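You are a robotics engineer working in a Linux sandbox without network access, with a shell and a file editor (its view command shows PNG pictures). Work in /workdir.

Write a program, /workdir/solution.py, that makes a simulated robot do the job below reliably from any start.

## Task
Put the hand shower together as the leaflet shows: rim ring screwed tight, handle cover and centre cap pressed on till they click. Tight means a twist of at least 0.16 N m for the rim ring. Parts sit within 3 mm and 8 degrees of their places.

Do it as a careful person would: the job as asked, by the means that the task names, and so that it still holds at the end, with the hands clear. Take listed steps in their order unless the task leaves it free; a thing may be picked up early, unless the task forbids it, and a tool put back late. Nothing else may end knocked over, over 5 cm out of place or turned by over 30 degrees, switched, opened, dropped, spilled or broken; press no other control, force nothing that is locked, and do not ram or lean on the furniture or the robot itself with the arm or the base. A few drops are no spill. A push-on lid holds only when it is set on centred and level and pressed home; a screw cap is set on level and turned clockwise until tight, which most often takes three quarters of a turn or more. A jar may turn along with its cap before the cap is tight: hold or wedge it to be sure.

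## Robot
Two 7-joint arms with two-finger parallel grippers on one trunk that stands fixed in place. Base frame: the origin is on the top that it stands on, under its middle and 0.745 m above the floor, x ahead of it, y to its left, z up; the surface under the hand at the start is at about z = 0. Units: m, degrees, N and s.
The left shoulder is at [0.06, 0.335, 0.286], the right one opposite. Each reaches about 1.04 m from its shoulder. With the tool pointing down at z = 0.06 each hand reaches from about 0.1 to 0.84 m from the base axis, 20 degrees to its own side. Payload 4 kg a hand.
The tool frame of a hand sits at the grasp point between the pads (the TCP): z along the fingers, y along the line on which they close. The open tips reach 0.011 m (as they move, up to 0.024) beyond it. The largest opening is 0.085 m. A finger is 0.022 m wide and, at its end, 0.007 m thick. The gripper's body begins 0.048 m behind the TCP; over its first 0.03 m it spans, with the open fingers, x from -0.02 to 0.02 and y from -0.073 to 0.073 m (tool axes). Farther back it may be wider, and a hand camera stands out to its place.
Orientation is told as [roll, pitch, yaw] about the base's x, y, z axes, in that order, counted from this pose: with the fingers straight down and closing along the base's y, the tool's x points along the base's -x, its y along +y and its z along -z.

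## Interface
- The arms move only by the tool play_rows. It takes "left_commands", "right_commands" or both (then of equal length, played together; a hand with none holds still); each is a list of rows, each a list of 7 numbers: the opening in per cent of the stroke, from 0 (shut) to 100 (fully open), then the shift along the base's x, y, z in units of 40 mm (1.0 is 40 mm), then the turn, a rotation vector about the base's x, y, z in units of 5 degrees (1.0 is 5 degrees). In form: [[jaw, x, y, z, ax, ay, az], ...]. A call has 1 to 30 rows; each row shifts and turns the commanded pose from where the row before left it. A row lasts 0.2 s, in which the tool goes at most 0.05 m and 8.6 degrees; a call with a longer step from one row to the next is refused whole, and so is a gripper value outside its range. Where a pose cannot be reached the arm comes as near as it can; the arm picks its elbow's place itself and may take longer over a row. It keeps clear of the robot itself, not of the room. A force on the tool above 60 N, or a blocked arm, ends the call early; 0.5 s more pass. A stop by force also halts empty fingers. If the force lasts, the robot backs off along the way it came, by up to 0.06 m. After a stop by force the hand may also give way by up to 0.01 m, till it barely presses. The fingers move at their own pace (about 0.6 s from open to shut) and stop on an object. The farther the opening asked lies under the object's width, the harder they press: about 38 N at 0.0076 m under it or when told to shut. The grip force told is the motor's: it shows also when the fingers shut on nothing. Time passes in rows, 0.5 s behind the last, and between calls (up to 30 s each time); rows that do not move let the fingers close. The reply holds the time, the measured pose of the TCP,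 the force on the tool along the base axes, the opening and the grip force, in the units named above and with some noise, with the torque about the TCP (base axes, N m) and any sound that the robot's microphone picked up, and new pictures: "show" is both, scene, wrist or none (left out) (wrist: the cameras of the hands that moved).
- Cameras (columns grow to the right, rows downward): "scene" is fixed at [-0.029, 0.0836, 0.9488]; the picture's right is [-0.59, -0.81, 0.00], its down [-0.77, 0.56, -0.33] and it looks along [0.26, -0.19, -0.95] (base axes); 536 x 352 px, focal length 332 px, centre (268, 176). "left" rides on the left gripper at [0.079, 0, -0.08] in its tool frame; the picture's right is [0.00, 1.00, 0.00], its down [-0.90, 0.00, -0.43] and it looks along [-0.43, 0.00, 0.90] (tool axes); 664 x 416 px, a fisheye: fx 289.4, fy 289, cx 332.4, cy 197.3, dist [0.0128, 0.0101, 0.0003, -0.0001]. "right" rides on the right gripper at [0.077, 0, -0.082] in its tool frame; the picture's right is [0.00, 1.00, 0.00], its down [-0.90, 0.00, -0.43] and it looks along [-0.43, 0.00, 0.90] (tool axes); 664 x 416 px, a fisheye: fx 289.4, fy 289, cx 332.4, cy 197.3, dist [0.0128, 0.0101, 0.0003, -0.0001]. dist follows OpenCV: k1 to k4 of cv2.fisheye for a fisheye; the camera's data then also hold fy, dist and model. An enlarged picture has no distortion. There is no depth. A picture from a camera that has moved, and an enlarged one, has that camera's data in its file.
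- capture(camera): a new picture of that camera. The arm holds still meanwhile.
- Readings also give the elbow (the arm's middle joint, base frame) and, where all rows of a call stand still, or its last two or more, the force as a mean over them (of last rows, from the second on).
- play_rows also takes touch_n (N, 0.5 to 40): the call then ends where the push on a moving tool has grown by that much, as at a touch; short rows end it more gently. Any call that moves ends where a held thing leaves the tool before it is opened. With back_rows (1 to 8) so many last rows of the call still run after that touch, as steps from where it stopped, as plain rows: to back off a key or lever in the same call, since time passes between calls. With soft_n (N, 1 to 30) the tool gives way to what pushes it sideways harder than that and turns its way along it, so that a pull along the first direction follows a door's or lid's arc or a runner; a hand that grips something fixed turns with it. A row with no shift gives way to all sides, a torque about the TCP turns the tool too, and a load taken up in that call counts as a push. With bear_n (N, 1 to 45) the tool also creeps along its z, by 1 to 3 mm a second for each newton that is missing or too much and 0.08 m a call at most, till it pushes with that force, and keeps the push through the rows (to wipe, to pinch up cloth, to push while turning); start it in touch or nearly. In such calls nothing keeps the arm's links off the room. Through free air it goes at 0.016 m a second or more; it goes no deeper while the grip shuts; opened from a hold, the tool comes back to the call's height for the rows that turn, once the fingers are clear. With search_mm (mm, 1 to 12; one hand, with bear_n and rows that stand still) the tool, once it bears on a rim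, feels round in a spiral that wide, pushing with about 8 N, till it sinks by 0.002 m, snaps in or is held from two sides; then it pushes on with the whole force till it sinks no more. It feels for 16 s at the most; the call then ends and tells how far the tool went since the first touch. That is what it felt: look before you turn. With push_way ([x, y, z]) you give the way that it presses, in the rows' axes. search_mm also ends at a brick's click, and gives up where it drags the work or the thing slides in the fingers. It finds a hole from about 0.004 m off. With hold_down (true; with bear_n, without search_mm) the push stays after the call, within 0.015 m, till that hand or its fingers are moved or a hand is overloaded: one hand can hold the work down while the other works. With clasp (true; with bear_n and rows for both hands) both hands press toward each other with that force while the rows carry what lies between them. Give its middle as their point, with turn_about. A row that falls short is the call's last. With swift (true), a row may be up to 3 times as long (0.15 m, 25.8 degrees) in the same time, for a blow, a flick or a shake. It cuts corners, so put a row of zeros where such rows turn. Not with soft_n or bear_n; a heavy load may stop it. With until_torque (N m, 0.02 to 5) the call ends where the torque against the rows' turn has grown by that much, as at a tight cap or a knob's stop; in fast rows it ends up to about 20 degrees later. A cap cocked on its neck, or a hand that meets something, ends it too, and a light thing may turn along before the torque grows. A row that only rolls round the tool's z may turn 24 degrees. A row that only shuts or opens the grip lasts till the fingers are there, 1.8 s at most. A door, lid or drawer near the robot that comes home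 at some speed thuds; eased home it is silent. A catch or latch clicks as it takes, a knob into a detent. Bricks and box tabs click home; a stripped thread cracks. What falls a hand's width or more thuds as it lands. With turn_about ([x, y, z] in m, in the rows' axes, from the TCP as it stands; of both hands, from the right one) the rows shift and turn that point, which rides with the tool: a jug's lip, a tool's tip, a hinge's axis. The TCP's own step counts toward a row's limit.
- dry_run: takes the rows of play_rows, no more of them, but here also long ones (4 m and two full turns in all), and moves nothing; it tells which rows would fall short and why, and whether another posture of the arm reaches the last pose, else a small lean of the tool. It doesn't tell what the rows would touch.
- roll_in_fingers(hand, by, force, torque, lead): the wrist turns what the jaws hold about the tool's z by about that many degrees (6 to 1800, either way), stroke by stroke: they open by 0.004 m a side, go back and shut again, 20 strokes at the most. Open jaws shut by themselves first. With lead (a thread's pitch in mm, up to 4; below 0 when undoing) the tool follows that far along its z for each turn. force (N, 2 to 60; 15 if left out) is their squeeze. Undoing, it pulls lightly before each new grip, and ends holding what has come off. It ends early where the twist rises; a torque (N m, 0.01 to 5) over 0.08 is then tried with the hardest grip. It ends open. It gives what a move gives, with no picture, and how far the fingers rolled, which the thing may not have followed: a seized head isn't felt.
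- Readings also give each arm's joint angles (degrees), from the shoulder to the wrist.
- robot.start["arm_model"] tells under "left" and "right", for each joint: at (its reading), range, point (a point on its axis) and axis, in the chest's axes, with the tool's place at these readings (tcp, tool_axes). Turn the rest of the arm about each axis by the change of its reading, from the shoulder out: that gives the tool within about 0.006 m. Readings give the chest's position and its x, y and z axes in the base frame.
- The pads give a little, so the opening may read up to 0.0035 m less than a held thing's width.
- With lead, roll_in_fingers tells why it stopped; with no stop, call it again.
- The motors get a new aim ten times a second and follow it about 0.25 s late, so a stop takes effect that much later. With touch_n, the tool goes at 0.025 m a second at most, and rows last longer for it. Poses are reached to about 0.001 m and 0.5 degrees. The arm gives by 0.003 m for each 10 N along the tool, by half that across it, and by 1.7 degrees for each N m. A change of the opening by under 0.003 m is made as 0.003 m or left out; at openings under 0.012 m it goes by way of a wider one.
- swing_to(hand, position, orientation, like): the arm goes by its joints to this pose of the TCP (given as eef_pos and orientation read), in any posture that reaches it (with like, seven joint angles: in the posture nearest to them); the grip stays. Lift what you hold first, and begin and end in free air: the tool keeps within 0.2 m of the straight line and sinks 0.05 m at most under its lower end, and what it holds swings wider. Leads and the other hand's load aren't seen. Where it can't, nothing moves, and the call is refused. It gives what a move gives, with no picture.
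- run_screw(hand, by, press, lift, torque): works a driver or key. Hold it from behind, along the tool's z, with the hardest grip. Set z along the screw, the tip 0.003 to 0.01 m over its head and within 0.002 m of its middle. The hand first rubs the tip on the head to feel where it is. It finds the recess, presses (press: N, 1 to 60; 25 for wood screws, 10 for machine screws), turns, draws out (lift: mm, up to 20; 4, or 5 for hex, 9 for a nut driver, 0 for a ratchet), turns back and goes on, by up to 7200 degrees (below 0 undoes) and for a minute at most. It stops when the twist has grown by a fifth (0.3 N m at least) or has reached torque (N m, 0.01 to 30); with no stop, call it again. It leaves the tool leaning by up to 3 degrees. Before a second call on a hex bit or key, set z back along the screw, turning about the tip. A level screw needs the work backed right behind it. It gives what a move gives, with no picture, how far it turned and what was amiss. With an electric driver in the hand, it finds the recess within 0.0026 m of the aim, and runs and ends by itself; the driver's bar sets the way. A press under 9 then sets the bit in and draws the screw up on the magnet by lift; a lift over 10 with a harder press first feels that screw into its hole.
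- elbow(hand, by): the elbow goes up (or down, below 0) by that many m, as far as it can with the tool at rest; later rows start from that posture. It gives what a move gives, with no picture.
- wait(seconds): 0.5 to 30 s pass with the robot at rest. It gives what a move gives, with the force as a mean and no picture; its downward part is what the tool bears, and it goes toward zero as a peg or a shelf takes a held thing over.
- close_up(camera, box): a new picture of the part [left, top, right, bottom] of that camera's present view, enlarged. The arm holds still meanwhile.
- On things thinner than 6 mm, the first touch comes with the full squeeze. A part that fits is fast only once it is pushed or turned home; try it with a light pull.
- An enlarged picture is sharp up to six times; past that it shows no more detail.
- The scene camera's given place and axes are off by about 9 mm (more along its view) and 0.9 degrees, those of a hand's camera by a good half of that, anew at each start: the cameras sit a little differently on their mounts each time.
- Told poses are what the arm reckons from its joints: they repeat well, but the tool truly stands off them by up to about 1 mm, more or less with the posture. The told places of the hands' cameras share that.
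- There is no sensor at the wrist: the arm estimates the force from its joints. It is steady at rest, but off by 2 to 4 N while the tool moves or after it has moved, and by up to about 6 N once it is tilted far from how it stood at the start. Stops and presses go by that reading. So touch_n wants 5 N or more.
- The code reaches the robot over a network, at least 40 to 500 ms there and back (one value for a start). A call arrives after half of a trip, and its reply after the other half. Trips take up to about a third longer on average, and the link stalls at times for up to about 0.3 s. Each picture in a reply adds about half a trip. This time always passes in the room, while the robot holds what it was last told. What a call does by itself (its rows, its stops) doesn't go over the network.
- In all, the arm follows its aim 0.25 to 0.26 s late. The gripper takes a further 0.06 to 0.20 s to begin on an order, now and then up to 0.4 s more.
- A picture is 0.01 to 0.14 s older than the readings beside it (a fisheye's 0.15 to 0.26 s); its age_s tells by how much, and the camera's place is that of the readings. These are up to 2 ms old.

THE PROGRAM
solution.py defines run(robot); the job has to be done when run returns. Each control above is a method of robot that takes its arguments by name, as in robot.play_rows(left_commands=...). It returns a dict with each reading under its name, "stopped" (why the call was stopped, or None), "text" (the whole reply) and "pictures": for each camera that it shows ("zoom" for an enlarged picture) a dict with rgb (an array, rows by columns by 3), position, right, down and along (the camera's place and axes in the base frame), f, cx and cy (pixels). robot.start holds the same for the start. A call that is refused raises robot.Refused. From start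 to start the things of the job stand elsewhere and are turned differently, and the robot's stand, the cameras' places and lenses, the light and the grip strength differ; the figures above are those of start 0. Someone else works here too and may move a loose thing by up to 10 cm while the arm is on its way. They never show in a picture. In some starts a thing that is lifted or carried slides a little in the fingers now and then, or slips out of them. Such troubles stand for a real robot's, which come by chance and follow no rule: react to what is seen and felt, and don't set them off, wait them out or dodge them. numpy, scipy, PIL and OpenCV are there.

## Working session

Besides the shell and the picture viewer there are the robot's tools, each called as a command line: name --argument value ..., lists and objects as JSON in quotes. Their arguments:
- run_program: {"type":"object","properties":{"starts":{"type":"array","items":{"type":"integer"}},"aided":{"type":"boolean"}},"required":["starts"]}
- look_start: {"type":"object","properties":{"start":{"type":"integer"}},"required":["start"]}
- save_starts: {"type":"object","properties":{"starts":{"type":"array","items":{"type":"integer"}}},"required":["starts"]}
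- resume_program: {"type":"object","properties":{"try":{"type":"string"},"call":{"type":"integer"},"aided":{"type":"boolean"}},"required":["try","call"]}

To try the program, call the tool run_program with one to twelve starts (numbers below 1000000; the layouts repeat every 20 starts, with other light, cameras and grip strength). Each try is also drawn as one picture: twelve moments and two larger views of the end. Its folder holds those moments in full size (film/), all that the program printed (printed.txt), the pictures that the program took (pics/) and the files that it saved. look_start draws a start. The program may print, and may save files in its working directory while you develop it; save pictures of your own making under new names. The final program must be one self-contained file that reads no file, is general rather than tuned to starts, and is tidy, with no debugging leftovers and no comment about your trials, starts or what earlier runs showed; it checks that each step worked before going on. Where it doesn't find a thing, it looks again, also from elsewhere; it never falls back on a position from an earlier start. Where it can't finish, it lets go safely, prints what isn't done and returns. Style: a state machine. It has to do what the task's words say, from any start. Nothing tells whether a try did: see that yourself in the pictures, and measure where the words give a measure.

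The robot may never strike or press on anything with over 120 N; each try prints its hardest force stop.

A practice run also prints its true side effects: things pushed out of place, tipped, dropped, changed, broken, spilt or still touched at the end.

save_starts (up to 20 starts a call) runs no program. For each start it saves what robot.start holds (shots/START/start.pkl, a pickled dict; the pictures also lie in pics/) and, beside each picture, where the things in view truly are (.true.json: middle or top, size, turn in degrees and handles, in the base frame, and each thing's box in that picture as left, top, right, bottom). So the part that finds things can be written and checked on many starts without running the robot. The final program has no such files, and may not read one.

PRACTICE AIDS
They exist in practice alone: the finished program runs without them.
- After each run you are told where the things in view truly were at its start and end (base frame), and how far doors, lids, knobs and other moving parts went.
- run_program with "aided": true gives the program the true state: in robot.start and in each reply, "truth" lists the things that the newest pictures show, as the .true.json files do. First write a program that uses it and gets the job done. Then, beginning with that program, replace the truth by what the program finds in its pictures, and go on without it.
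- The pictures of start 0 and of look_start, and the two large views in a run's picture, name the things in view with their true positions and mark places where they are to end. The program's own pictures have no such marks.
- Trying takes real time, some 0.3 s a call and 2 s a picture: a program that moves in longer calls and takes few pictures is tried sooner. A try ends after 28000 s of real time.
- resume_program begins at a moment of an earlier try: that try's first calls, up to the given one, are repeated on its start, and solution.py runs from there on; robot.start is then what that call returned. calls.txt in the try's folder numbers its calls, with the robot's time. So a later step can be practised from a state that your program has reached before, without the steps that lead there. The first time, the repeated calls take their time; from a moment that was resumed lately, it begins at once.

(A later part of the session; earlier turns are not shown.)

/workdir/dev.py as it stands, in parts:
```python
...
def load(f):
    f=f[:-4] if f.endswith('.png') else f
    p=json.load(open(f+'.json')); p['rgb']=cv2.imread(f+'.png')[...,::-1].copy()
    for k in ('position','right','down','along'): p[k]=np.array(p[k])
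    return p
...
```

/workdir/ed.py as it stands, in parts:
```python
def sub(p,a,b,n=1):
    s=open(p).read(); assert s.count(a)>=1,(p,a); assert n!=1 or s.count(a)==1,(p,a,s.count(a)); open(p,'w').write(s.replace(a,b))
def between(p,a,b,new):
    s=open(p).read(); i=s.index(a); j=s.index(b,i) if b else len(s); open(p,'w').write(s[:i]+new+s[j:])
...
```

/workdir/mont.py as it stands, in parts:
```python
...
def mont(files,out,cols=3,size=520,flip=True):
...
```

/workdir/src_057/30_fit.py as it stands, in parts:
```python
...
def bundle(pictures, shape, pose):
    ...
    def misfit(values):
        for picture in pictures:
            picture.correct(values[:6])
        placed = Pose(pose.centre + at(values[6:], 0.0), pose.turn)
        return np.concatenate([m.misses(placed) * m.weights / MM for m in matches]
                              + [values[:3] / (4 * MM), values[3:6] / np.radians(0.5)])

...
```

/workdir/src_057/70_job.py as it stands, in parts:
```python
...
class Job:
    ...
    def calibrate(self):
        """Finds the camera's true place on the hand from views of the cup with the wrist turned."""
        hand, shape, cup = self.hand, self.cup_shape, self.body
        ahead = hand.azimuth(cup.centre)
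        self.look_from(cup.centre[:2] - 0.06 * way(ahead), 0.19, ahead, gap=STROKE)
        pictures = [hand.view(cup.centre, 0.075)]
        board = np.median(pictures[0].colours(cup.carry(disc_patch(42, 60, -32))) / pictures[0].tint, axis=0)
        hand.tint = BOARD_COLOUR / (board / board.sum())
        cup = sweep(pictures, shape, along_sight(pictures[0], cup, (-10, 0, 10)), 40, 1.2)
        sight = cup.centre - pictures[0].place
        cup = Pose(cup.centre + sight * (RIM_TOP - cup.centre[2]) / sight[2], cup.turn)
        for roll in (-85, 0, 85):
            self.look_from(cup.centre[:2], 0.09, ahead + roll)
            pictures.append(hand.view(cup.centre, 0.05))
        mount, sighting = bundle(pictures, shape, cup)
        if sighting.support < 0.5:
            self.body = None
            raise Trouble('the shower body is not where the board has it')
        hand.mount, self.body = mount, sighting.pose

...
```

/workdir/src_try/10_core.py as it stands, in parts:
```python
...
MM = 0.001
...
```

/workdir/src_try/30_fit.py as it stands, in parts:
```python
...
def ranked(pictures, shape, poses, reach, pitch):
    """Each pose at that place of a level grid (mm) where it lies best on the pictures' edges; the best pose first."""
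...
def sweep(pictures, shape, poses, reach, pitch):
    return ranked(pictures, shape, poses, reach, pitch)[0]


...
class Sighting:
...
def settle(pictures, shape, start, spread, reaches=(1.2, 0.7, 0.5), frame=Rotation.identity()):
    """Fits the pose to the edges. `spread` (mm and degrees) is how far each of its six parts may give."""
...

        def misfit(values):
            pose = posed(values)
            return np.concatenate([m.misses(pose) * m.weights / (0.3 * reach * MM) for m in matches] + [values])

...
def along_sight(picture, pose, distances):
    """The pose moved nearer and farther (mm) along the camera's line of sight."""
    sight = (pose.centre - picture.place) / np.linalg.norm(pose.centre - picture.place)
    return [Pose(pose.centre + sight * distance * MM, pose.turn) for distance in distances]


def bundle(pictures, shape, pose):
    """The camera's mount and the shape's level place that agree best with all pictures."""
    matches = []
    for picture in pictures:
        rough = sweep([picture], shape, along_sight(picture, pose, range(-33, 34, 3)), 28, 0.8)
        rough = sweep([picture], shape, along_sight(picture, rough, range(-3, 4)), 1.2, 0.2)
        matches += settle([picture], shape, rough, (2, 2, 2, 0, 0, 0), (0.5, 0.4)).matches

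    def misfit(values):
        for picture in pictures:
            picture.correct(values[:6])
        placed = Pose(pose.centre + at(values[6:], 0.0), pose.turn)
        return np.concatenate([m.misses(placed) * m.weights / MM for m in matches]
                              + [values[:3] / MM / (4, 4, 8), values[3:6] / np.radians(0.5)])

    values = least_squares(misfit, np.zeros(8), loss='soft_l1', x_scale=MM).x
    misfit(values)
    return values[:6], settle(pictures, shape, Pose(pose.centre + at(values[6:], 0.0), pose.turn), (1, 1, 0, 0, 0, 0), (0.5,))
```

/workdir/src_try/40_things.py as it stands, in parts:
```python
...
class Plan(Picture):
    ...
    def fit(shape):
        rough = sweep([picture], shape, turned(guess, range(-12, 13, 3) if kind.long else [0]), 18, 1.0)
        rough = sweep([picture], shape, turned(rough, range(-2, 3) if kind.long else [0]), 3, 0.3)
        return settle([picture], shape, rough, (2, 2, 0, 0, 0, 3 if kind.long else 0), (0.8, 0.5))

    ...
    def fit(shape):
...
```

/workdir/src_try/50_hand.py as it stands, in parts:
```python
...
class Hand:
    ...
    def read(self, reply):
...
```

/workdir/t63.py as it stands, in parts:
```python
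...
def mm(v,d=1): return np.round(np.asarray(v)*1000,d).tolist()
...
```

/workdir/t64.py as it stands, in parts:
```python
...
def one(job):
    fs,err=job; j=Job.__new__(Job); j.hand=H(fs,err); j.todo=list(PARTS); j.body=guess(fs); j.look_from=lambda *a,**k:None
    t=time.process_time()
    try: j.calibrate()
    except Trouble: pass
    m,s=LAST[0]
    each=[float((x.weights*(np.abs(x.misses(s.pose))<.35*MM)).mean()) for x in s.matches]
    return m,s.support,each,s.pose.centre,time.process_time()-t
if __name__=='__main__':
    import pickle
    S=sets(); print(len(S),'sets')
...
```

```bash
cd /workdir && rm -rf src_try && cp -r src src_try && python3 - <<'E'
from ed import sub, between
F='/workdir/src_try/30_fit.py'; J='/workdir/src_try/70_job.py'
between(F,'def bundle(','    def misfit(values):\n        for picture in pictures:','''def fits_in_depth(picture, shape, pose):
    """Fits of a level shape at all likely distances: edges that lie close together fit at more than one."""
    rough = ranked([picture], shape, along_sight(picture, pose, range(-33, 34, 3)), 24, 0.8)
    fine = [sweep([picture], shape, along_sight(picture, start, (-1, 0, 1)), 1.2, 0.2) for start in rough]
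    return [settle([picture], shape, start, (2, 2, 2, 0, 0, 0), (0.5, 0.4)) for start in fine]


def bundle(pictures, shape, pose):
    """The camera's mount and the shape's level place that agree best with all pictures."""
    fits = [fits_in_depth(picture, shape, pose) for picture in pictures]
    height = np.median([max(options, key=lambda fit: fit.support).pose.centre[2] for options in fits])
    matches = [max(options, key=lambda fit: fit.support - abs(fit.pose.centre[2] - height) / (30 * MM)).matches[0]
               for options in fits]

''')
sub(F,"[values[:3] / (4 * MM), values[3:6] / np.radians(0.5)])","[values[:3] / MM / (4, 4, 8), values[3:6] / np.radians(0.5)])")
sub(J,"along_sight(pictures[0], cup, (-10, 0, 10)), 40, 1.2)","along_sight(pictures[0], cup, range(-20, 21, 10)), 40, 1.2)")
E
export OMP_NUM_THREADS=1 OPENBLAS_NUM_THREADS=1; time N=2 timeout 570 python3 t64.py src_try
```

```text
33 sets
056_start200/012 [2.5, -4.6, 1.2] [-0.33, 0.02, 0.15] sup 0.88 [0.84, 0.82, 0.93, 0.94] [240.4, -25.3] 21.8s
056_start200/029 [-2.7, 3.8, -2.5] [0.48, 0.26, 0.41] sup 0.86 [0.86, 0.9, 0.84, 0.86] [240.5, -25.1] 21.3s
056_start220/012 [-0.6, 0.7, -0.4] [-0.22, -0.08, -0.4] sup 0.91 [0.87, 0.86, 0.95, 0.95] [239.2, -24.9] 28.4s
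056_start220/029 [0.8, -2.6, -0.4] [0.29, 0.01, -0.41] sup 0.88 [0.86, 0.91, 0.85, 0.89] [239.9, -24.8] 25.7s
056_start240/012 [2.6, 8.1, 4.8] [-0.13, -0.09, -0.0] sup 0.91 [0.87, 0.87, 0.93, 0.95] [240.7, -24.6] 19.1s
056_start240/029 [-3.3, 3.1, 2.2] [0.08, -0.15, -0.55] sup 0.90 [0.9, 0.94, 0.88, 0.89] [239.5, -26.1] 22.6s
056_start260/012 [7.6, 1.7, -0.6] [0.14, 0.56, -0.03] sup 0.91 [0.92, 0.89, 0.91, 0.91] [240.2, -25.1] 22.6s
056_start260/029 [-3.4, 2.5, 11.5] [-0.51, -0.38, -0.03] sup 0.88 [0.91, 0.92, 0.85, 0.86] [240.0, -25.6] 25.8s
056_start280/012 [-3.3, 5.9, -0.0] [0.12, -0.08, -0.14] sup 0.88 [0.81, 0.86, 0.9, 0.93] [240.0, -24.8] 25.6s
056_start280/031 [-2.7, -4.1, -6.8] [-0.19, 0.06, 0.4] sup 0.89 [0.88, 0.92, 0.87, 0.88] [239.8, -25.3] 22.1s
056_start300/012 [-2.2, -4.0, -6.0] [-0.09, -0.25, -0.12] sup 0.89 [0.84, 0.85, 0.93, 0.93] [239.7, -24.9] 16.9s
056_start300/029 [0.1, 4.3, -2.3] [0.17, 0.03, -0.13] sup 0.90 [0.88, 0.94, 0.9, 0.9] [239.9, -25.1] 22.6s
057_start190/012 [0.9, 2.8, -1.8] [0.16, -0.02, 0.49] sup 0.91 [0.85, 0.91, 0.96, 0.93] [328.3, -131.9] 22.4s
057_start190/266 [1.5, -1.2, 0.9] [-0.13, -0.1, 0.21] sup 0.83 [0.76, 0.85, 0.87, 0.83] [328.7, -132.1] 24.9s
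057_start191/012 [-5.0, 1.1, -0.4] [0.09, -0.04, 0.36] sup 0.88 [0.82, 0.88, 0.93, 0.88] [328.6, -129.1] 25.5s
057_start191/031 [3.0, 3.3, 1.0] [0.12, -0.14, 0.45] sup 0.90 [0.86, 0.98, 0.93, 0.84] [328.6, -130.5] 18.9s
057_start192/012 [-2.7, -4.4, 7.2] [-0.12, 0.07, 0.04] sup 0.90 [0.85, 0.85, 0.95, 0.94] [238.7, -124.8] 22.0s
057_start193/012 [2.6, 2.8, -1.8] [-0.68, 0.51, 0.55] sup 0.85 [0.8, 0.85, 0.84, 0.91] [240.9, -24.9] 23.1s
057_start194/012 [-0.7, -5.1, 18.9] [-0.1, -0.12, -0.01] sup 0.88 [0.85, 0.87, 0.91, 0.89] [328.4, -131.5] 24.4s
057_start194/030 [5.6, 2.2, 3.1] [-0.2, 0.15, -0.1] sup 0.90 [0.84, 0.97, 0.92, 0.86] [327.8, -131.5] 25.4s
057_start195/012 [-3.4, 3.4, -2.9] [0.07, -0.02, 0.39] sup 0.88 [0.78, 0.88, 0.92, 0.92] [328.4, -129.7] 25.6s
057_start195/069 [-1.6, 4.9, -0.4] [0.19, 0.1, 0.34] sup 0.88 [0.85, 0.92, 0.9, 0.85] [328.3, -130.6] 25.6s
057_start196/012 [0.1, -4.6, -7.6] [-0.15, 0.2, 0.24] sup 0.84 [0.75, 0.81, 0.88, 0.92] [239.8, -25.2] 21.4s
057_start203/012 [-7.7, 0.1, 1.3] [0.19, -0.51, -0.75] sup 0.90 [0.84, 0.91, 0.9, 0.96] [293.5, -165.9] 25.4s
057_start203/031 [3.6, 1.8, -11.6] [0.16, -0.17, -0.29] sup 0.88 [0.8, 0.95, 0.93, 0.84] [293.7, -165.7] 24.0s
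057_start205/012 [1.8, 7.6, 2.8] [0.22, 0.24, 1.01] sup 0.90 [0.88, 0.89, 0.91, 0.91] [328.9, -129.7] 26.0s
057_start205/030 [-0.9, 8.0, 2.7] [0.18, 0.01, -0.06] sup 0.89 [0.85, 0.93, 0.91, 0.85] [329.0, -130.5] 25.5s
057_start208/012 [-3.2, -5.1, 8.6] [-0.22, 0.07, -0.63] sup 0.91 [0.86, 0.91, 0.93, 0.93] [328.2, -130.5] 23.1s
057_start208/290 [2.8, -0.9, -6.4] [0.41, 0.25, 0.52] sup 0.81 [0.75, 0.89, 0.8, 0.8] [327.3, -131.8] 25.5s
057_start320/012 [2.3, -1.0, 1.7] [0.02, -0.08, -0.54] sup 0.88 [0.85, 0.82, 0.93, 0.92] [239.8, -26.0] 22.3s
057_start320/115 [2.9, -1.8, -0.7] [-0.12, 0.26, 0.02] sup 0.87 [0.82, 0.9, 0.85, 0.88] [240.1, -26.1] 20.5s
057_start340/012 [-2.9, 1.5, -0.2] [-0.03, 0.15, 0.38] sup 0.84 [0.84, 0.83, 0.79, 0.92] [238.2, -24.7] 22.5s
057_start340/122 [-5.6, 7.3, -12.7] [-0.08, 0.03, 0.84] sup 0.87 [0.85, 0.91, 0.87, 0.85] [240.1, -25.0] 20.5s
real	7m4.321s
user	12m51.739s
sys	0m0.775s
```

```bash
cd /workdir && cat > t66.py <<'E'
exec(open('t64.py').read().split("if __name__=='__main__':\n    import pickle")[0])
import pickle
S,R=pickle.load(open('/tmp/cal_src_try.pkl','rb'))
rng=np.random.default_rng(3)
jobs=[]
for i in rng.permutation(len(S))[:28]:
    total=rng.normal(size=6)*np.r_[np.array([6,6,12])*MM,np.radians([.6,.6,.6])]
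    jobs.append((i,total-R[i][0],total))
def go(j): return one((S[j[0]],j[1]))
if __name__=='__main__':
    with Pool(2) as p: O=p.map(go,jobs,1)
    for (i,e,total),(m,sup,each,c,t) in zip(jobs,O):
        print(S[i][0][5:-9].replace('/pics',''),'true',mm(total[:3]),'miss',mm(m[:3]-total[:3]),'sup %.2f (%.2f)'%(sup,R[i][1]),'cup miss %.1f'%(1e3*np.linalg.norm(c-R[i][3])),'BAD'*(sup<R[i][1]-.06))
E
export OMP_NUM_THREADS=1 OPENBLAS_NUM_THREADS=1; echo OLD; python3 t66.py src | grep -c BAD; echo NEW; timeout 480 python3 t66.py src_try
```

```text
OLD
6
NEW
057_start320/012 true [3.3, -3.0, -2.2] miss [1.3, 0.0, -0.0] sup 0.88 (0.88) cup miss 0.0 
057_start195/012 true [-1.5, 6.0, -10.6] miss [0.6, 0.0, -0.0] sup 0.88 (0.88) cup miss 0.0 
057_start203/012 true [0.5, 4.0, -33.9] miss [-2.8, 3.4, 3.0] sup 0.64 (0.90) cup miss 0.2 BAD
057_start190/012 true [1.7, 4.2, -5.3] miss [0.2, 0.1, -0.0] sup 0.91 (0.91) cup miss 0.0 
056_start220/029 true [8.4, 4.5, 2.3] miss [-0.4, -0.1, -0.1] sup 0.88 (0.88) cup miss 0.0 
056_start300/029 true [3.5, 3.5, -2.6] miss [0.3, 0.1, 0.0] sup 0.90 (0.90) cup miss 0.0 
057_start320/115 true [4.1, 2.9, -19.7] miss [-1.3, 0.0, -0.0] sup 0.87 (0.87) cup miss 0.0 
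057_start208/012 true [-12.2, -5.5, 8.5] miss [-1.8, -0.3, -0.3] sup 0.91 (0.91) cup miss 0.0 
057_start191/031 true [2.0, -3.7, 19.1] miss [1.0, 0.1, 0.0] sup 0.91 (0.90) cup miss 0.0 
057_start203/031 true [8.4, -0.1, -4.5] miss [-0.1, -0.0, -0.1] sup 0.88 (0.88) cup miss 0.0 
057_start340/122 true [4.5, 6.8, 4.2] miss [-0.3, 0.1, -0.1] sup 0.87 (0.87) cup miss 0.0 
056_start300/012 true [8.2, -8.8, -7.2] miss [-0.1, -0.0, 0.0] sup 0.89 (0.89) cup miss 0.0 
057_start340/012 true [-7.5, -10.4, -0.1] miss [0.5, -0.0, 0.0] sup 0.85 (0.84) cup miss 0.0 
057_start205/030 true [-1.9, 1.8, -2.9] miss [-0.6, -0.0, 0.0] sup 0.89 (0.89) cup miss 0.0 
056_start200/012 true [-0.7, 3.3, 2.7] miss [1.4, -0.2, -0.3] sup 0.88 (0.88) cup miss 0.0 
057_start193/012 true [-12.2, -2.0, -7.3] miss [-1.7, -0.1, 0.0] sup 0.84 (0.85) cup miss 0.1 
057_start190/266 true [6.4, -7.8, -11.7] miss [-0.0, 0.0, -0.0] sup 0.83 (0.83) cup miss 0.0 
056_start280/012 true [12.3, -1.2, 9.2] miss [0.4, 0.1, 0.1] sup 0.87 (0.88) cup miss 0.0 
056_start280/031 true [8.2, -6.5, -2.3] miss [0.4, 0.0, 0.1] sup 0.89 (0.89) cup miss 0.0 
057_start194/012 true [-1.8, -2.7, 5.8] miss [-0.7, 0.1, 0.1] sup 0.88 (0.88) cup miss 0.0 
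056_start260/012 true [14.8, -1.5, -6.7] miss [-1.6, 0.1, 0.1] sup 0.90 (0.91) cup miss 0.1 
056_start200/029 true [5.1, 0.1, 4.0] miss [0.1, 0.2, 0.0] sup 0.86 (0.86) cup miss 0.0 
056_start220/012 true [-2.7, 0.7, -9.4] miss [-0.4, -0.0, 0.0] sup 0.91 (0.91) cup miss 0.0 
057_start208/290 true [5.1, -2.4, -1.8] miss [0.2, 0.1, 0.0] sup 0.81 (0.81) cup miss 0.0 
057_start192/012 true [-12.5, 5.1, -5.8] miss [0.3, -0.1, -0.0] sup 0.90 (0.90) cup miss 0.0 
057_start191/012 true [6.2, 0.9, 19.3] miss [-0.3, 0.0, -0.0] sup 0.88 (0.88) cup miss 0.0 
057_start205/012 true [-3.3, 13.0, 12.2] miss [0.0, -0.3, 0.0] sup 0.90 (0.90) cup miss 0.0 
056_start240/012 true [1.0, 4.4, -7.0] miss [-0.2, -0.0, 0.0] sup 0.91 (0.91) cup miss 0.0 
```

```bash
cd /workdir && cp src_try/30_fit.py src_try/70_job.py src/ && diff -r src src_057; ./build.sh final && rm -rf src_058 && cp -r src src_058; df -h /workdir | tail -1
```

```text
diff -r src/30_fit.py src_057/30_fit.py
220,226d219
< def fits_in_depth(picture, shape, pose):
<     """Fits of a level shape at all likely distances: edges that lie close together fit at more than one."""
<     rough = ranked([picture], shape, along_sight(picture, pose, range(-33, 34, 3)), 24, 0.8)
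<     fine = [sweep([picture], shape, along_sight(picture, start, (-1, 0, 1)), 1.2, 0.2) for start in rough]
<     return [settle([picture], shape, start, (2, 2, 2, 0, 0, 0), (0.5, 0.4)) for start in fine]
< 
< 
229,232c222,226
<     fits = [fits_in_depth(picture, shape, pose) for picture in pictures]
<     height = np.median([max(options, key=lambda fit: fit.support).pose.centre[2] for options in fits])
<     matches = [max(options, key=lambda fit: fit.support - abs(fit.pose.centre[2] - height) / (30 * MM)).matches[0]
<                for options in fits]
---
>     matches = []
>     for picture in pictures:
>         rough = sweep([picture], shape, along_sight(picture, pose, range(-15, 16, 3)), 20, 0.8)
>         rough = sweep([picture], shape, along_sight(picture, rough, range(-3, 4)), 1.2, 0.2)
>         matches += settle([picture], shape, rough, (2, 2, 2, 0, 0, 0), (0.5, 0.4)).matches
239c233
<                               + [values[:3] / MM / (4, 4, 8), values[3:6] / np.radians(0.5)])
---
>                               + [values[:3] / (4 * MM), values[3:6] / np.radians(0.5)])
diff -r src/70_job.py src_057/70_job.py
206c206
<         cup = sweep(pictures, shape, along_sight(pictures[0], cup, range(-20, 21, 10)), 40, 1.2)
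---
>         cup = sweep(pictures, shape, along_sight(pictures[0], cup, (-10, 0, 10)), 40, 1.2)
1751 solution.py
/dev/vda        252G  4.2G   78G   6% /
```

run_program --starts '[194]'

```text
start 194: the program ran to its end; ended at 599 s after 301 calls; force stops 0; side effects: none; picture: runs/058_start194/film.png
truly, at the start (base frame, m): bead cartridge middle [0.467, -0.396, 0.021], turned -77.0 degrees; swirl wheel middle [0.191, 0.078, 0.016], turned 52.0 degrees; spreader plate middle [0.508, -0.185, 0.016], turned 160.0 degrees; nozzle plate middle [0.388, -0.096, 0.018], turned -134.0 degrees; rim seal middle [0.177, -0.014, 0.022], turned -45.0 degrees; handle cover middle [0.22, -0.169, 0.019], turned -141.0 degrees; rim ring middle [0.352, -0.267, 0.019], turned 147.0 degrees; centre cap middle [0.286, -0.05, 0.018], turned -6.0 degrees; hand shower leaflet middle [0.529, 0.036, 0.133], turned -45.0 degrees; shower body middle [0.376, -0.178, 0.033], turned -45.0 degrees; hand shower board middle [0.368, -0.141, 0.015], turned -45.0 degrees
truly, at the end (base frame, m): bead cartridge middle [0.396, -0.197, 0.024], turned -45.0 degrees; swirl wheel middle [0.328, -0.131, 0.022], turned 85.0 degrees; spreader plate middle [0.328, -0.131, 0.03], turned 105.0 degrees; nozzle plate middle [0.328, -0.13, 0.04], turned -161.0 degrees; rim seal middle [0.328, -0.131, 0.034], turned -136.0 degrees; handle cover middle [0.396, -0.198, 0.03], turned -45.0 degrees; rim ring middle [0.328, -0.131, 0.043], turned -157.0 degrees; centre cap middle [0.328, -0.131, 0.053], turned 2.0 degrees
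The hand shower is assembled.
```

run_program --starts '[197,198,199,201,202,204,206,207,209,210,211,214]'

```text
start 197: the program ran to its end; ended at 696 s after 330 calls; force stops 0; side effects: none; picture: runs/059_start197/film.png
truly, at the start (base frame, m): bead cartridge middle [0.544, -0.347, 0.02], turned 161.0 degrees; swirl wheel middle [0.128, 0.045, 0.012], turned -103.0 degrees; spreader plate middle [0.361, -0.052, 0.016], turned 158.0 degrees; nozzle plate middle [0.315, 0.004, 0.018], turned -45.0 degrees; rim seal middle [0.177, -0.014, 0.022], turned -45.0 degrees; handle cover middle [0.303, -0.226, 0.019], turned 87.0 degrees; rim ring middle [0.406, -0.351, 0.019], turned -85.0 degrees; centre cap middle [0.472, -0.194, 0.018], turned -165.0 degrees; hand shower leaflet middle [0.524, 0.044, 0.133], turned -45.0 degrees; shower body middle [0.376, -0.178, 0.033], turned -45.0 degrees; hand shower board middle [0.368, -0.141, 0.015], turned -45.0 degrees
truly, at the end (base frame, m): bead cartridge middle [0.397, -0.199, 0.025], turned 135.0 degrees; swirl wheel middle [0.329, -0.131, 0.022], turned 81.0 degrees; spreader plate middle [0.329, -0.13, 0.03], turned 85.0 degrees; nozzle plate middle [0.33, -0.13, 0.04], turned -130.0 degrees; rim seal middle [0.329, -0.131, 0.034], turned -128.0 degrees; handle cover middle [0.397, -0.199, 0.03], turned 135.0 degrees; rim ring middle [0.329, -0.131, 0.043], turned -31.0 degrees; centre cap middle [0.329, -0.131, 0.053], turned -72.0 degrees
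The hand shower is assembled.

start 198: the program ran to its end; ended at 642 s after 341 calls; force stops 0; side effects: none; picture: runs/059_start198/film.png
truly, at the start (base frame, m): bead cartridge middle [0.444, -0.099, 0.021], turned -15.0 degrees; swirl wheel middle [0.24, 0.112, 0.016], turned 160.0 degrees; spreader plate middle [0.177, -0.108, 0.016], turned -132.0 degrees; nozzle plate middle [0.342, -0.015, 0.018], turned -108.0 degrees; rim seal middle [0.177, -0.014, 0.022], turned -45.0 degrees; handle cover middle [0.558, -0.339, 0.019], turned 152.0 degrees; rim ring middle [0.376, -0.286, 0.019], turned 53.0 degrees; centre cap middle [0.496, -0.18, 0.018], turned -106.0 degrees; hand shower leaflet middle [0.544, 0.035, 0.133], turned -45.0 degrees; shower body middle [0.376, -0.178, 0.033], turned -45.0 degrees; hand shower board middle [0.368, -0.141, 0.015], turned -45.0 degrees
truly, at the end (base frame, m): bead cartridge middle [0.398, -0.199, 0.025], turned -45.0 degrees; swirl wheel middle [0.329, -0.131, 0.022], turned 32.0 degrees; spreader plate middle [0.329, -0.131, 0.03], turned -171.0 degrees; nozzle plate middle [0.329, -0.131, 0.04], turned -146.0 degrees; rim seal middle [0.33, -0.131, 0.034], turned -131.0 degrees; handle cover middle [0.397, -0.199, 0.03], turned 135.0 degrees; rim ring middle [0.329, -0.131, 0.043], turned 98.0 degrees; centre cap middle [0.329, -0.131, 0.053], turned -14.0 degrees
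swirl wheel: the fingers did not close on it
swirl wheel: it is not where it was seen
The hand shower is assembled.

start 199: the program ran to its end; ended at 611 s after 309 calls; force stops 0; side effects: none; picture: runs/059_start199/film.png
truly, at the start (base frame, m): bead cartridge middle [0.503, -0.36, 0.021], turned 86.0 degrees; swirl wheel middle [0.216, 0.103, 0.016], turned -24.0 degrees; spreader plate middle [0.287, -0.192, 0.016], turned -138.0 degrees; nozzle plate middle [0.335, -0.001, 0.018], turned -157.0 degrees; rim seal middle [0.177, -0.014, 0.022], turned -45.0 degrees; handle cover middle [0.475, -0.279, 0.019], turned 72.0 degrees; rim ring middle [0.433, -0.076, 0.019], turned 33.0 degrees; centre cap middle [0.585, -0.325, 0.018], turned 64.0 degrees; hand shower leaflet middle [0.537, 0.041, 0.133], turned -44.0 degrees; shower body middle [0.376, -0.178, 0.033], turned -45.0 degrees; hand shower board middle [0.368, -0.141, 0.015], turned -45.0 degrees
truly, at the end (base frame, m): bead cartridge middle [0.398, -0.199, 0.025], turned -45.0 degrees; swirl wheel middle [0.329, -0.131, 0.022], turned -126.0 degrees; spreader plate middle [0.329, -0.131, 0.03], turned -116.0 degrees; nozzle plate middle [0.329, -0.131, 0.04], turned 64.0 degrees; rim seal middle [0.329, -0.131, 0.034], turned -127.0 degrees; handle cover middle [0.397, -0.199, 0.03], turned -45.0 degrees; rim ring middle [0.329, -0.131, 0.043], turned 106.0 degrees; centre cap middle [0.329, -0.131, 0.053], turned 161.0 degrees
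The hand shower is assembled.

start 201: the program ran to its end; ended at 606 s after 320 calls; force stops 0; side effects: none; picture: runs/059_start201/film.png
truly, at the start (base frame, m): bead cartridge middle [0.524, -0.223, 0.02], turned -129.0 degrees; swirl wheel middle [0.21, 0.067, 0.016], turned 165.0 degrees; spreader plate middle [0.289, -0.238, 0.016], turned 139.0 degrees; nozzle plate middle [0.323, 0.013, 0.018], turned -60.0 degrees; rim seal middle [0.177, -0.014, 0.022], turned -45.0 degrees; handle cover middle [0.552, -0.299, 0.019], turned -141.0 degrees; rim ring middle [0.374, -0.303, 0.019], turned 79.0 degrees; centre cap middle [0.491, -0.166, 0.018], turned 3.0 degrees; hand shower leaflet middle [0.53, 0.044, 0.133], turned -47.0 degrees; shower body middle [0.376, -0.178, 0.033], turned -45.0 degrees; hand shower board middle [0.368, -0.141, 0.015], turned -45.0 degrees
truly, at the end (base frame, m): bead cartridge middle [0.396, -0.197, 0.025], turned 135.0 degrees; swirl wheel middle [0.328, -0.13, 0.022], turned 66.0 degrees; spreader plate middle [0.328, -0.13, 0.03], turned -174.0 degrees; nozzle plate middle [0.328, -0.13, 0.04], turned 164.0 degrees; rim seal middle [0.328, -0.13, 0.034], turned -128.0 degrees; handle cover middle [0.396, -0.198, 0.03], turned 135.0 degrees; rim ring middle [0.328, -0.13, 0.043], turned 147.0 degrees; centre cap middle [0.328, -0.13, 0.053], turned 75.0 degrees
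centre cap: the fingers did not close on it
centre cap: it is not where it was seen
The hand shower is assembled.

start 202: the program ran to its end; ended at 705 s after 340 calls; force stops 0; side effects: none; picture: runs/059_start202/film.png
truly, at the start (base frame, m): bead cartridge middle [0.326, -0.339, 0.02], turned 37.0 degrees; swirl wheel middle [0.187, 0.099, 0.013], turned 145.0 degrees; spreader plate middle [0.163, -0.175, 0.016], turned 135.0 degrees; nozzle plate middle [0.251, -0.052, 0.018], turned 100.0 degrees; rim seal middle [0.141, -0.049, 0.022], turned -45.0 degrees; handle cover middle [0.426, -0.355, 0.019], turned 41.0 degrees; rim ring middle [0.344, -0.081, 0.019], turned 121.0 degrees; centre cap middle [0.476, -0.217, 0.018], turned 155.0 degrees; hand shower leaflet middle [0.522, -0.013, 0.133], turned -46.0 degrees; shower body middle [0.341, -0.214, 0.033], turned -45.0 degrees; hand shower board middle [0.332, -0.177, 0.015], turned -45.0 degrees
truly, at the end (base frame, m): bead cartridge middle [0.361, -0.234, 0.025], turned -45.0 degrees; swirl wheel middle [0.294, -0.167, 0.022], turned -27.0 degrees; spreader plate middle [0.294, -0.167, 0.03], turned -146.0 degrees; nozzle plate middle [0.294, -0.167, 0.04], turned 93.0 degrees; rim seal middle [0.294, -0.167, 0.034], turned -34.0 degrees; handle cover middle [0.362, -0.234, 0.03], turned -45.0 degrees; rim ring middle [0.294, -0.167, 0.043], turned 58.0 degrees; centre cap middle [0.294, -0.167, 0.053], turned 75.0 degrees
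The hand shower is assembled.

start 204: the program ran to its end; ended at 641 s after 331 calls; force stops 0; side effects: none; picture: runs/059_start204/film.png
truly, at the start (base frame, m): bead cartridge middle [0.433, -0.344, 0.021], turned -52.0 degrees; swirl wheel middle [0.253, 0.153, 0.014], turned -97.0 degrees; spreader plate middle [0.27, -0.091, 0.016], turned 27.0 degrees; nozzle plate middle [0.299, 0.009, 0.018], turned -67.0 degrees; rim seal middle [0.177, -0.014, 0.022], turned -45.0 degrees; handle cover middle [0.57, -0.272, 0.019], turned 126.0 degrees; rim ring middle [0.33, -0.254, 0.019], turned 75.0 degrees; centre cap middle [0.395, -0.107, 0.018], turned 7.0 degrees; hand shower leaflet middle [0.55, 0.041, 0.133], turned -45.0 degrees; shower body middle [0.376, -0.178, 0.033], turned -45.0 degrees; hand shower board middle [0.368, -0.141, 0.015], turned -45.0 degrees
truly, at the end (base frame, m): bead cartridge middle [0.395, -0.198, 0.025], turned -45.0 degrees; swirl wheel middle [0.33, -0.129, 0.022], turned -172.0 degrees; spreader plate middle [0.329, -0.129, 0.03], turned 8.0 degrees; nozzle plate middle [0.329, -0.129, 0.04], turned -158.0 degrees; rim seal middle [0.33, -0.13, 0.034], turned -129.0 degrees; handle cover middle [0.397, -0.198, 0.03], turned 135.0 degrees; rim ring middle [0.329, -0.13, 0.043], turned 120.0 degrees; centre cap middle [0.329, -0.13, 0.053], turned 74.0 degrees
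The hand shower is assembled.

start 206: the program ran to its end; ended at 689 s after 349 calls; force stops 0; side effects: none; picture: runs/059_start206/film.png
truly, at the start (base frame, m): bead cartridge middle [0.45, -0.197, 0.021], turned 120.0 degrees; swirl wheel middle [0.229, 0.1, 0.016], turned 36.0 degrees; spreader plate middle [0.346, -0.087, 0.016], turned -121.0 degrees; nozzle plate middle [0.198, -0.161, 0.018], turned -64.0 degrees; rim seal middle [0.141, -0.05, 0.022], turned -45.0 degrees; handle cover middle [0.508, -0.299, 0.019], turned -104.0 degrees; rim ring middle [0.374, -0.374, 0.019], turned 72.0 degrees; centre cap middle [0.268, -0.254, 0.018], turned 56.0 degrees; hand shower leaflet middle [0.516, -0.004, 0.133], turned -46.0 degrees; shower body middle [0.341, -0.214, 0.033], turned -45.0 degrees; hand shower board middle [0.332, -0.177, 0.015], turned -45.0 degrees
truly, at the end (base frame, m): nozzle plate middle [0.294, -0.166, 0.04], turned -1.0 degrees; rim seal middle [0.294, -0.166, 0.034], turned -34.0 degrees; handle cover middle [0.362, -0.234, 0.03], turned 135.0 degrees; rim ring middle [0.294, -0.166, 0.043], turned -179.0 degrees; centre cap middle [0.294, -0.166, 0.053], turned 136.0 degrees
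rim seal: it slipped out of the fingers
The hand shower is assembled.

start 207: the program ran to its end; ended at 629 s after 330 calls; force stops 0; side effects: none; picture: runs/059_start207/film.png
truly, at the start (base frame, m): bead cartridge middle [0.471, -0.153, 0.021], turned 137.0 degrees; swirl wheel middle [0.24, 0.102, 0.016], turned 148.0 degrees; spreader plate middle [0.192, -0.118, 0.016], turned 153.0 degrees; nozzle plate middle [0.32, -0.244, 0.018], turned -48.0 degrees; rim seal middle [0.177, -0.014, 0.022], turned -45.0 degrees; handle cover middle [0.436, -0.349, 0.019], turned 88.0 degrees; rim ring middle [0.34, -0.011, 0.019], turned -68.0 degrees; centre cap middle [0.258, -0.186, 0.018], turned 163.0 degrees; hand shower leaflet middle [0.547, 0.022, 0.133], turned -45.0 degrees; shower body middle [0.376, -0.178, 0.033], turned -45.0 degrees; hand shower board middle [0.368, -0.141, 0.015], turned -45.0 degrees
truly, at the end (base frame, m): bead cartridge middle [0.396, -0.199, 0.025], turned 135.0 degrees; swirl wheel middle [0.328, -0.13, 0.022], turned 55.0 degrees; spreader plate middle [0.328, -0.13, 0.03], turned 109.0 degrees; nozzle plate middle [0.328, -0.13, 0.04], turned 16.0 degrees; rim seal middle [0.328, -0.13, 0.034], turned -145.0 degrees; handle cover middle [0.396, -0.198, 0.03], turned 135.0 degrees; rim ring middle [0.328, -0.13, 0.043], turned -74.0 degrees; centre cap middle [0.328, -0.13, 0.053], turned 171.0 degrees
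The hand shower is assembled.

start 209: the program ran to its end; ended at 696 s after 349 calls; force stops 0; side effects: none; picture: runs/059_start209/film.png
truly, at the start (base frame, m): bead cartridge middle [0.389, -0.279, 0.021], turned -45.0 degrees; swirl wheel middle [0.282, 0.141, 0.011], turned 1.0 degrees; spreader plate middle [0.443, -0.084, 0.016], turned -46.0 degrees; nozzle plate middle [0.312, -0.035, 0.018], turned -156.0 degrees; rim seal middle [0.177, -0.014, 0.022], turned -45.0 degrees; handle cover middle [0.599, -0.261, 0.019], turned 177.0 degrees; rim ring middle [0.22, -0.1, 0.019], turned -152.0 degrees; centre cap middle [0.409, -0.052, 0.018], turned 60.0 degrees; hand shower leaflet middle [0.546, 0.038, 0.133], turned -45.0 degrees; shower body middle [0.376, -0.178, 0.033], turned -45.0 degrees; hand shower board middle [0.368, -0.141, 0.015], turned -45.0 degrees
truly, at the end (base frame, m): bead cartridge middle [0.397, -0.197, 0.024], turned -45.0 degrees; swirl wheel middle [0.328, -0.13, 0.022], turned 94.0 degrees; spreader plate middle [0.328, -0.13, 0.03], turned -135.0 degrees; nozzle plate middle [0.328, -0.13, 0.04], turned -169.0 degrees; rim seal middle [0.329, -0.13, 0.034], turned -120.0 degrees; handle cover middle [0.396, -0.198, 0.03], turned 135.0 degrees; rim ring middle [0.328, -0.13, 0.043], turned -111.0 degrees; centre cap middle [0.328, -0.13, 0.053], turned 30.0 degrees
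bead cartridge: the fingers did not close on it
bead cartridge: it is not where it was seen
The hand shower is assembled.

start 210: the program ran to its end; ended at 689 s after 333 calls; force stops 0; side effects: none; picture: runs/059_start210/film.png
truly, at the start (base frame, m): bead cartridge middle [0.313, -0.26, 0.02], turned 27.0 degrees; swirl wheel middle [0.245, 0.134, 0.016], turned -105.0 degrees; spreader plate middle [0.296, -0.021, 0.016], turned -163.0 degrees; nozzle plate middle [0.432, -0.115, 0.018], turned 108.0 degrees; rim seal middle [0.177, -0.014, 0.022], turned -45.0 degrees; handle cover middle [0.259, -0.204, 0.019], turned 28.0 degrees; rim ring middle [0.411, -0.329, 0.019], turned 70.0 degrees; centre cap middle [0.353, -0.298, 0.018], turned 156.0 degrees; hand shower leaflet middle [0.542, 0.035, 0.133], turned -43.0 degrees; shower body middle [0.376, -0.178, 0.033], turned -45.0 degrees; hand shower board middle [0.368, -0.141, 0.015], turned -45.0 degrees
truly, at the end (base frame, m): bead cartridge middle [0.397, -0.196, 0.025], turned -45.0 degrees; swirl wheel middle [0.33, -0.128, 0.022], turned -121.0 degrees; spreader plate middle [0.33, -0.129, 0.03], turned -178.0 degrees; nozzle plate middle [0.33, -0.129, 0.04], turned 18.0 degrees; rim seal middle [0.331, -0.129, 0.034], turned -27.0 degrees; handle cover middle [0.397, -0.197, 0.03], turned 135.0 degrees; rim ring middle [0.33, -0.129, 0.043], turned 122.0 degrees; centre cap middle [0.33, -0.129, 0.053], turned 166.0 degrees
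centre cap: it slipped out of the fingers
The hand shower is assembled.

start 211: the program ran to its end; ended at 647 s after 326 calls; force stops 0; side effects: none; picture: runs/059_start211/film.png
truly, at the start (base frame, m): bead cartridge middle [0.59, -0.248, 0.021], turned -180.0 degrees; swirl wheel middle [0.227, 0.098, 0.016], turned -111.0 degrees; spreader plate middle [0.254, -0.203, 0.016], turned 77.0 degrees; nozzle plate middle [0.401, -0.05, 0.018], turned -157.0 degrees; rim seal middle [0.177, -0.014, 0.022], turned -45.0 degrees; handle cover middle [0.552, -0.33, 0.019], turned 145.0 degrees; rim ring middle [0.454, -0.345, 0.019], turned 5.0 degrees; centre cap middle [0.341, -0.24, 0.018], turned -16.0 degrees; hand shower leaflet middle [0.52, 0.046, 0.133], turned -46.0 degrees; shower body middle [0.376, -0.178, 0.033], turned -45.0 degrees; hand shower board middle [0.368, -0.141, 0.015], turned -45.0 degrees; blue pyjama top middle [0.794, -0.28, 0.039], its own corners (two of the hem, then the upper outer ends) [[0.778, -0.468, 0.002], [0.981, -0.263, 0.002], [0.859, -0.246, 0.047], [0.758, -0.34, 0.047]], the middle of its top edge [0.866, -0.35, 0.047], 43% lying open; folded pyjama top middle [0.804, -0.288, 0.01], turned -46.0 degrees
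truly, at the end (base frame, m): bead cartridge middle [0.397, -0.199, 0.025], turned 135.0 degrees; swirl wheel middle [0.33, -0.13, 0.022], turned 163.0 degrees; spreader plate middle [0.33, -0.13, 0.03], turned 166.0 degrees; nozzle plate middle [0.33, -0.131, 0.04], turned 132.0 degrees; rim seal middle [0.329, -0.131, 0.034], turned -29.0 degrees; handle cover middle [0.397, -0.199, 0.03], turned 135.0 degrees; rim ring middle [0.329, -0.131, 0.043], turned 54.0 degrees; centre cap middle [0.329, -0.131, 0.053], turned 46.0 degrees
The hand shower is assembled.

start 214: the program ran to its end; ended at 783 s after 329 calls; force stops 0; side effects: none; picture: runs/059_start214/film.png
truly, at the start (base frame, m): bead cartridge middle [0.467, -0.396, 0.021], turned -77.0 degrees; swirl wheel middle [0.191, 0.078, 0.016], turned 52.0 degrees; spreader plate middle [0.508, -0.185, 0.016], turned 160.0 degrees; nozzle plate middle [0.388, -0.096, 0.018], turned -134.0 degrees; rim seal middle [0.177, -0.014, 0.022], turned -45.0 degrees; handle cover middle [0.22, -0.169, 0.019], turned -141.0 degrees; rim ring middle [0.352, -0.267, 0.019], turned 147.0 degrees; centre cap middle [0.286, -0.05, 0.018], turned -6.0 degrees; hand shower leaflet middle [0.529, 0.036, 0.133], turned -45.0 degrees; shower body middle [0.376, -0.178, 0.033], turned -45.0 degrees; hand shower board middle [0.368, -0.141, 0.015], turned -45.0 degrees
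truly, at the end (base frame, m): nozzle plate middle [0.328, -0.131, 0.04], turned -161.0 degrees; rim seal middle [0.328, -0.131, 0.034], turned -69.0 degrees; handle cover middle [0.397, -0.199, 0.03], turned -45.0 degrees; rim ring middle [0.328, -0.131, 0.043], turned -175.0 degrees; centre cap middle [0.328, -0.131, 0.053], turned 3.0 degrees
rim seal: it slipped out of the fingers
rim ring: it slipped out of the fingers
The hand shower is assembled.
```

```bash
cd /workdir && cat mont.py && ls runs/059_start206 && grep -n roll_in runs/059_start206/calls.txt | head; tail -5 runs/059_start206/calls.txt | cut -c1-300; cat runs/059_start206/printed.txt
```

```text
import sys,cv2,numpy as np
def mont(files,out,cols=3,size=520,flip=True):
    ims=[]
    for f in files:
        i=cv2.imread(f) if isinstance(f,str) else f
        if flip: i=i[::-1,::-1]
        s=size/max(i.shape[:2]); i=cv2.resize(i,None,fx=s,fy=s,interpolation=cv2.INTER_AREA if s<1 else cv2.INTER_CUBIC)
        i=np.ascontiguousarray(i)
        if isinstance(f,str): cv2.putText(i,f.split('/')[-1][:-4],(4,14),0,0.45,(0,255,255),1)
        ims.append(i)
    h=max(i.shape[0] for i in ims); w=max(i.shape[1] for i in ims)
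    ims=[cv2.copyMakeBorder(i,0,h-i.shape[0],0,w-i.shape[1],0) for i in ims]
    while len(ims)%cols: ims.append(np.zeros_like(ims[0]))
    cv2.imwrite(out,np.vstack([np.hstack(ims[r:r+cols]) for r in range(0,len(ims),cols)]))
if __name__=='__main__':
    mont(sys.argv[4:],'/workdir/v/'+sys.argv[1]+'.png',int(sys.argv[2]),int(sys.argv[3]))
calls.txt
film
film.png
pics
printed.txt
solution.py
289:289 546.3 s roll_in_fingers
290:290 585.6 s roll_in_fingers
291:291 597.6 s roll_in_fingers
345 678.4 s wait
346 679.8 s play_rows
347 680.6 s play_rows
348 683.1 s play_rows
349 689.1 s swing_to
rim seal: it slipped out of the fingers
The hand shower is assembled.
```

View /workdir/runs/059_start214/film.png

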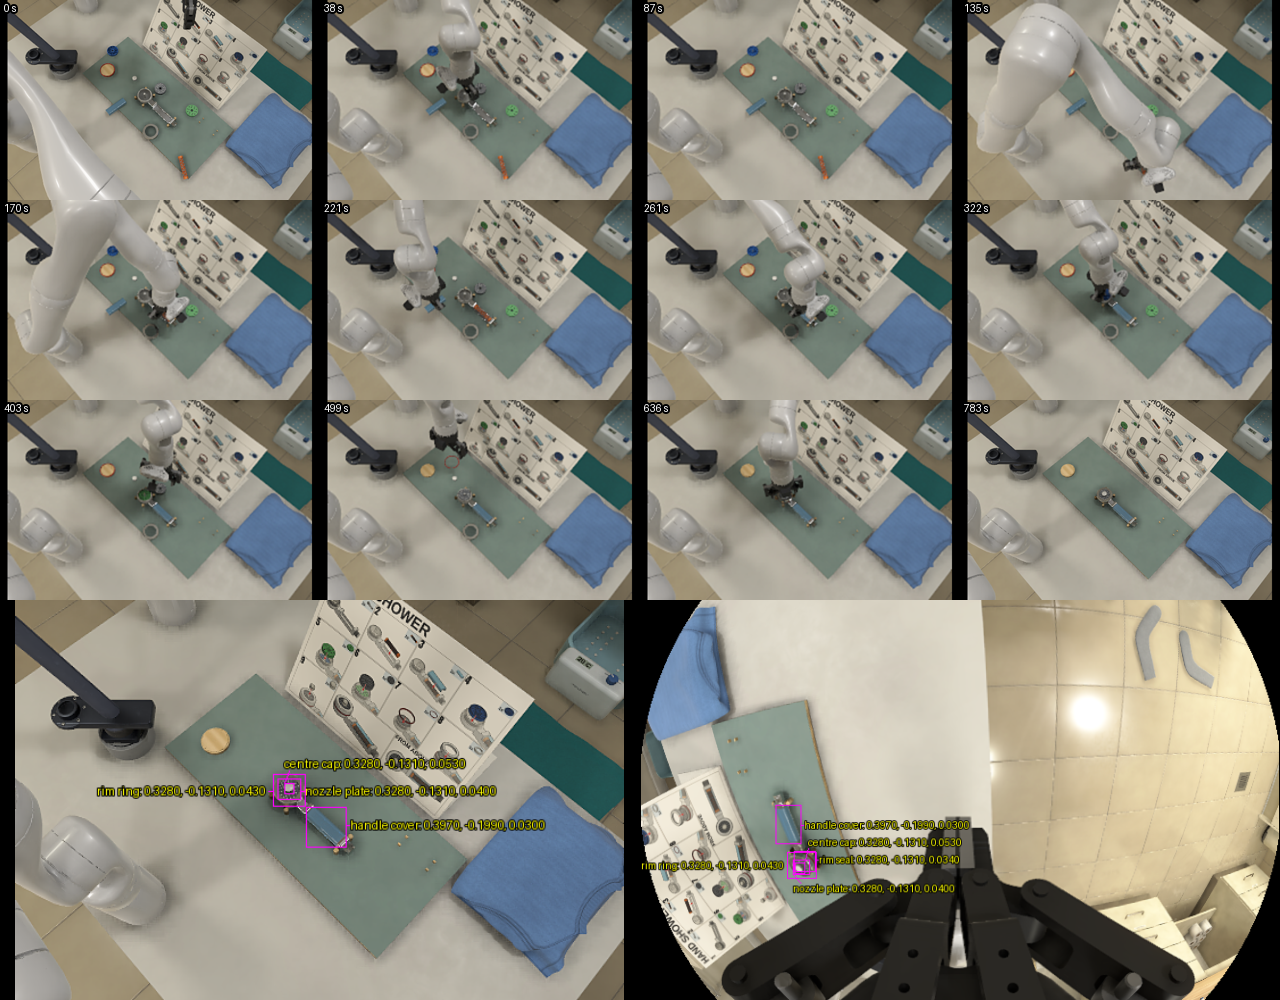

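```bash
cd /workdir && python3 - <<'E'
import glob
from mont import mont
for s in (206,214):
    fs=sorted(glob.glob(f'runs/059_start{s}/pics/*_zoom.png'))[4:]
    print(s,len(fs)); mont(fs,f'v/c{s}.png',9,200)
fs=[]
for d in sorted(glob.glob('runs/059_start*')):
    fs.append(sorted(glob.glob(d+'/film/*.png'))[-1])
print(fs[:2]); import os; print(os.listdir('runs/059_start206/film'))
E
for d in runs/059_start*; do echo $d $(grep roll_in $d/calls.txt | awk '{printf "%s ", $2}') ; done
```

```text
206 35
214 31
['runs/059_start197/film/11_696s.png', 'runs/059_start198/film/11_642s.png']
['04_164s.png', '06_242s.png', '07_299s.png', '10_586s.png', '03_111s.png', '00_0s.png', '01_38s.png', '02_87s.png', '05_206s.png', '09_462s.png', '08_372s.png', '11_689s.png']
runs/059_start197 553.1 592.3 604.4
runs/059_start198 521.5 560.5 572.5
runs/059_start199 477.5 516.9 528.9
runs/059_start201 460.8 500.1 511.6
runs/059_start202 570.6 610.1 622.2
runs/059_start204 509.8 549.2 560.9
runs/059_start206 546.3 585.6 597.6
runs/059_start207 504.7 544.2 556.1
runs/059_start209 562.3 592.0 603.9
runs/059_start210 530.8 570.3 582.5
runs/059_start211 512.2 551.8 563.9
runs/059_start214 636.5 676.6 688.9
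```

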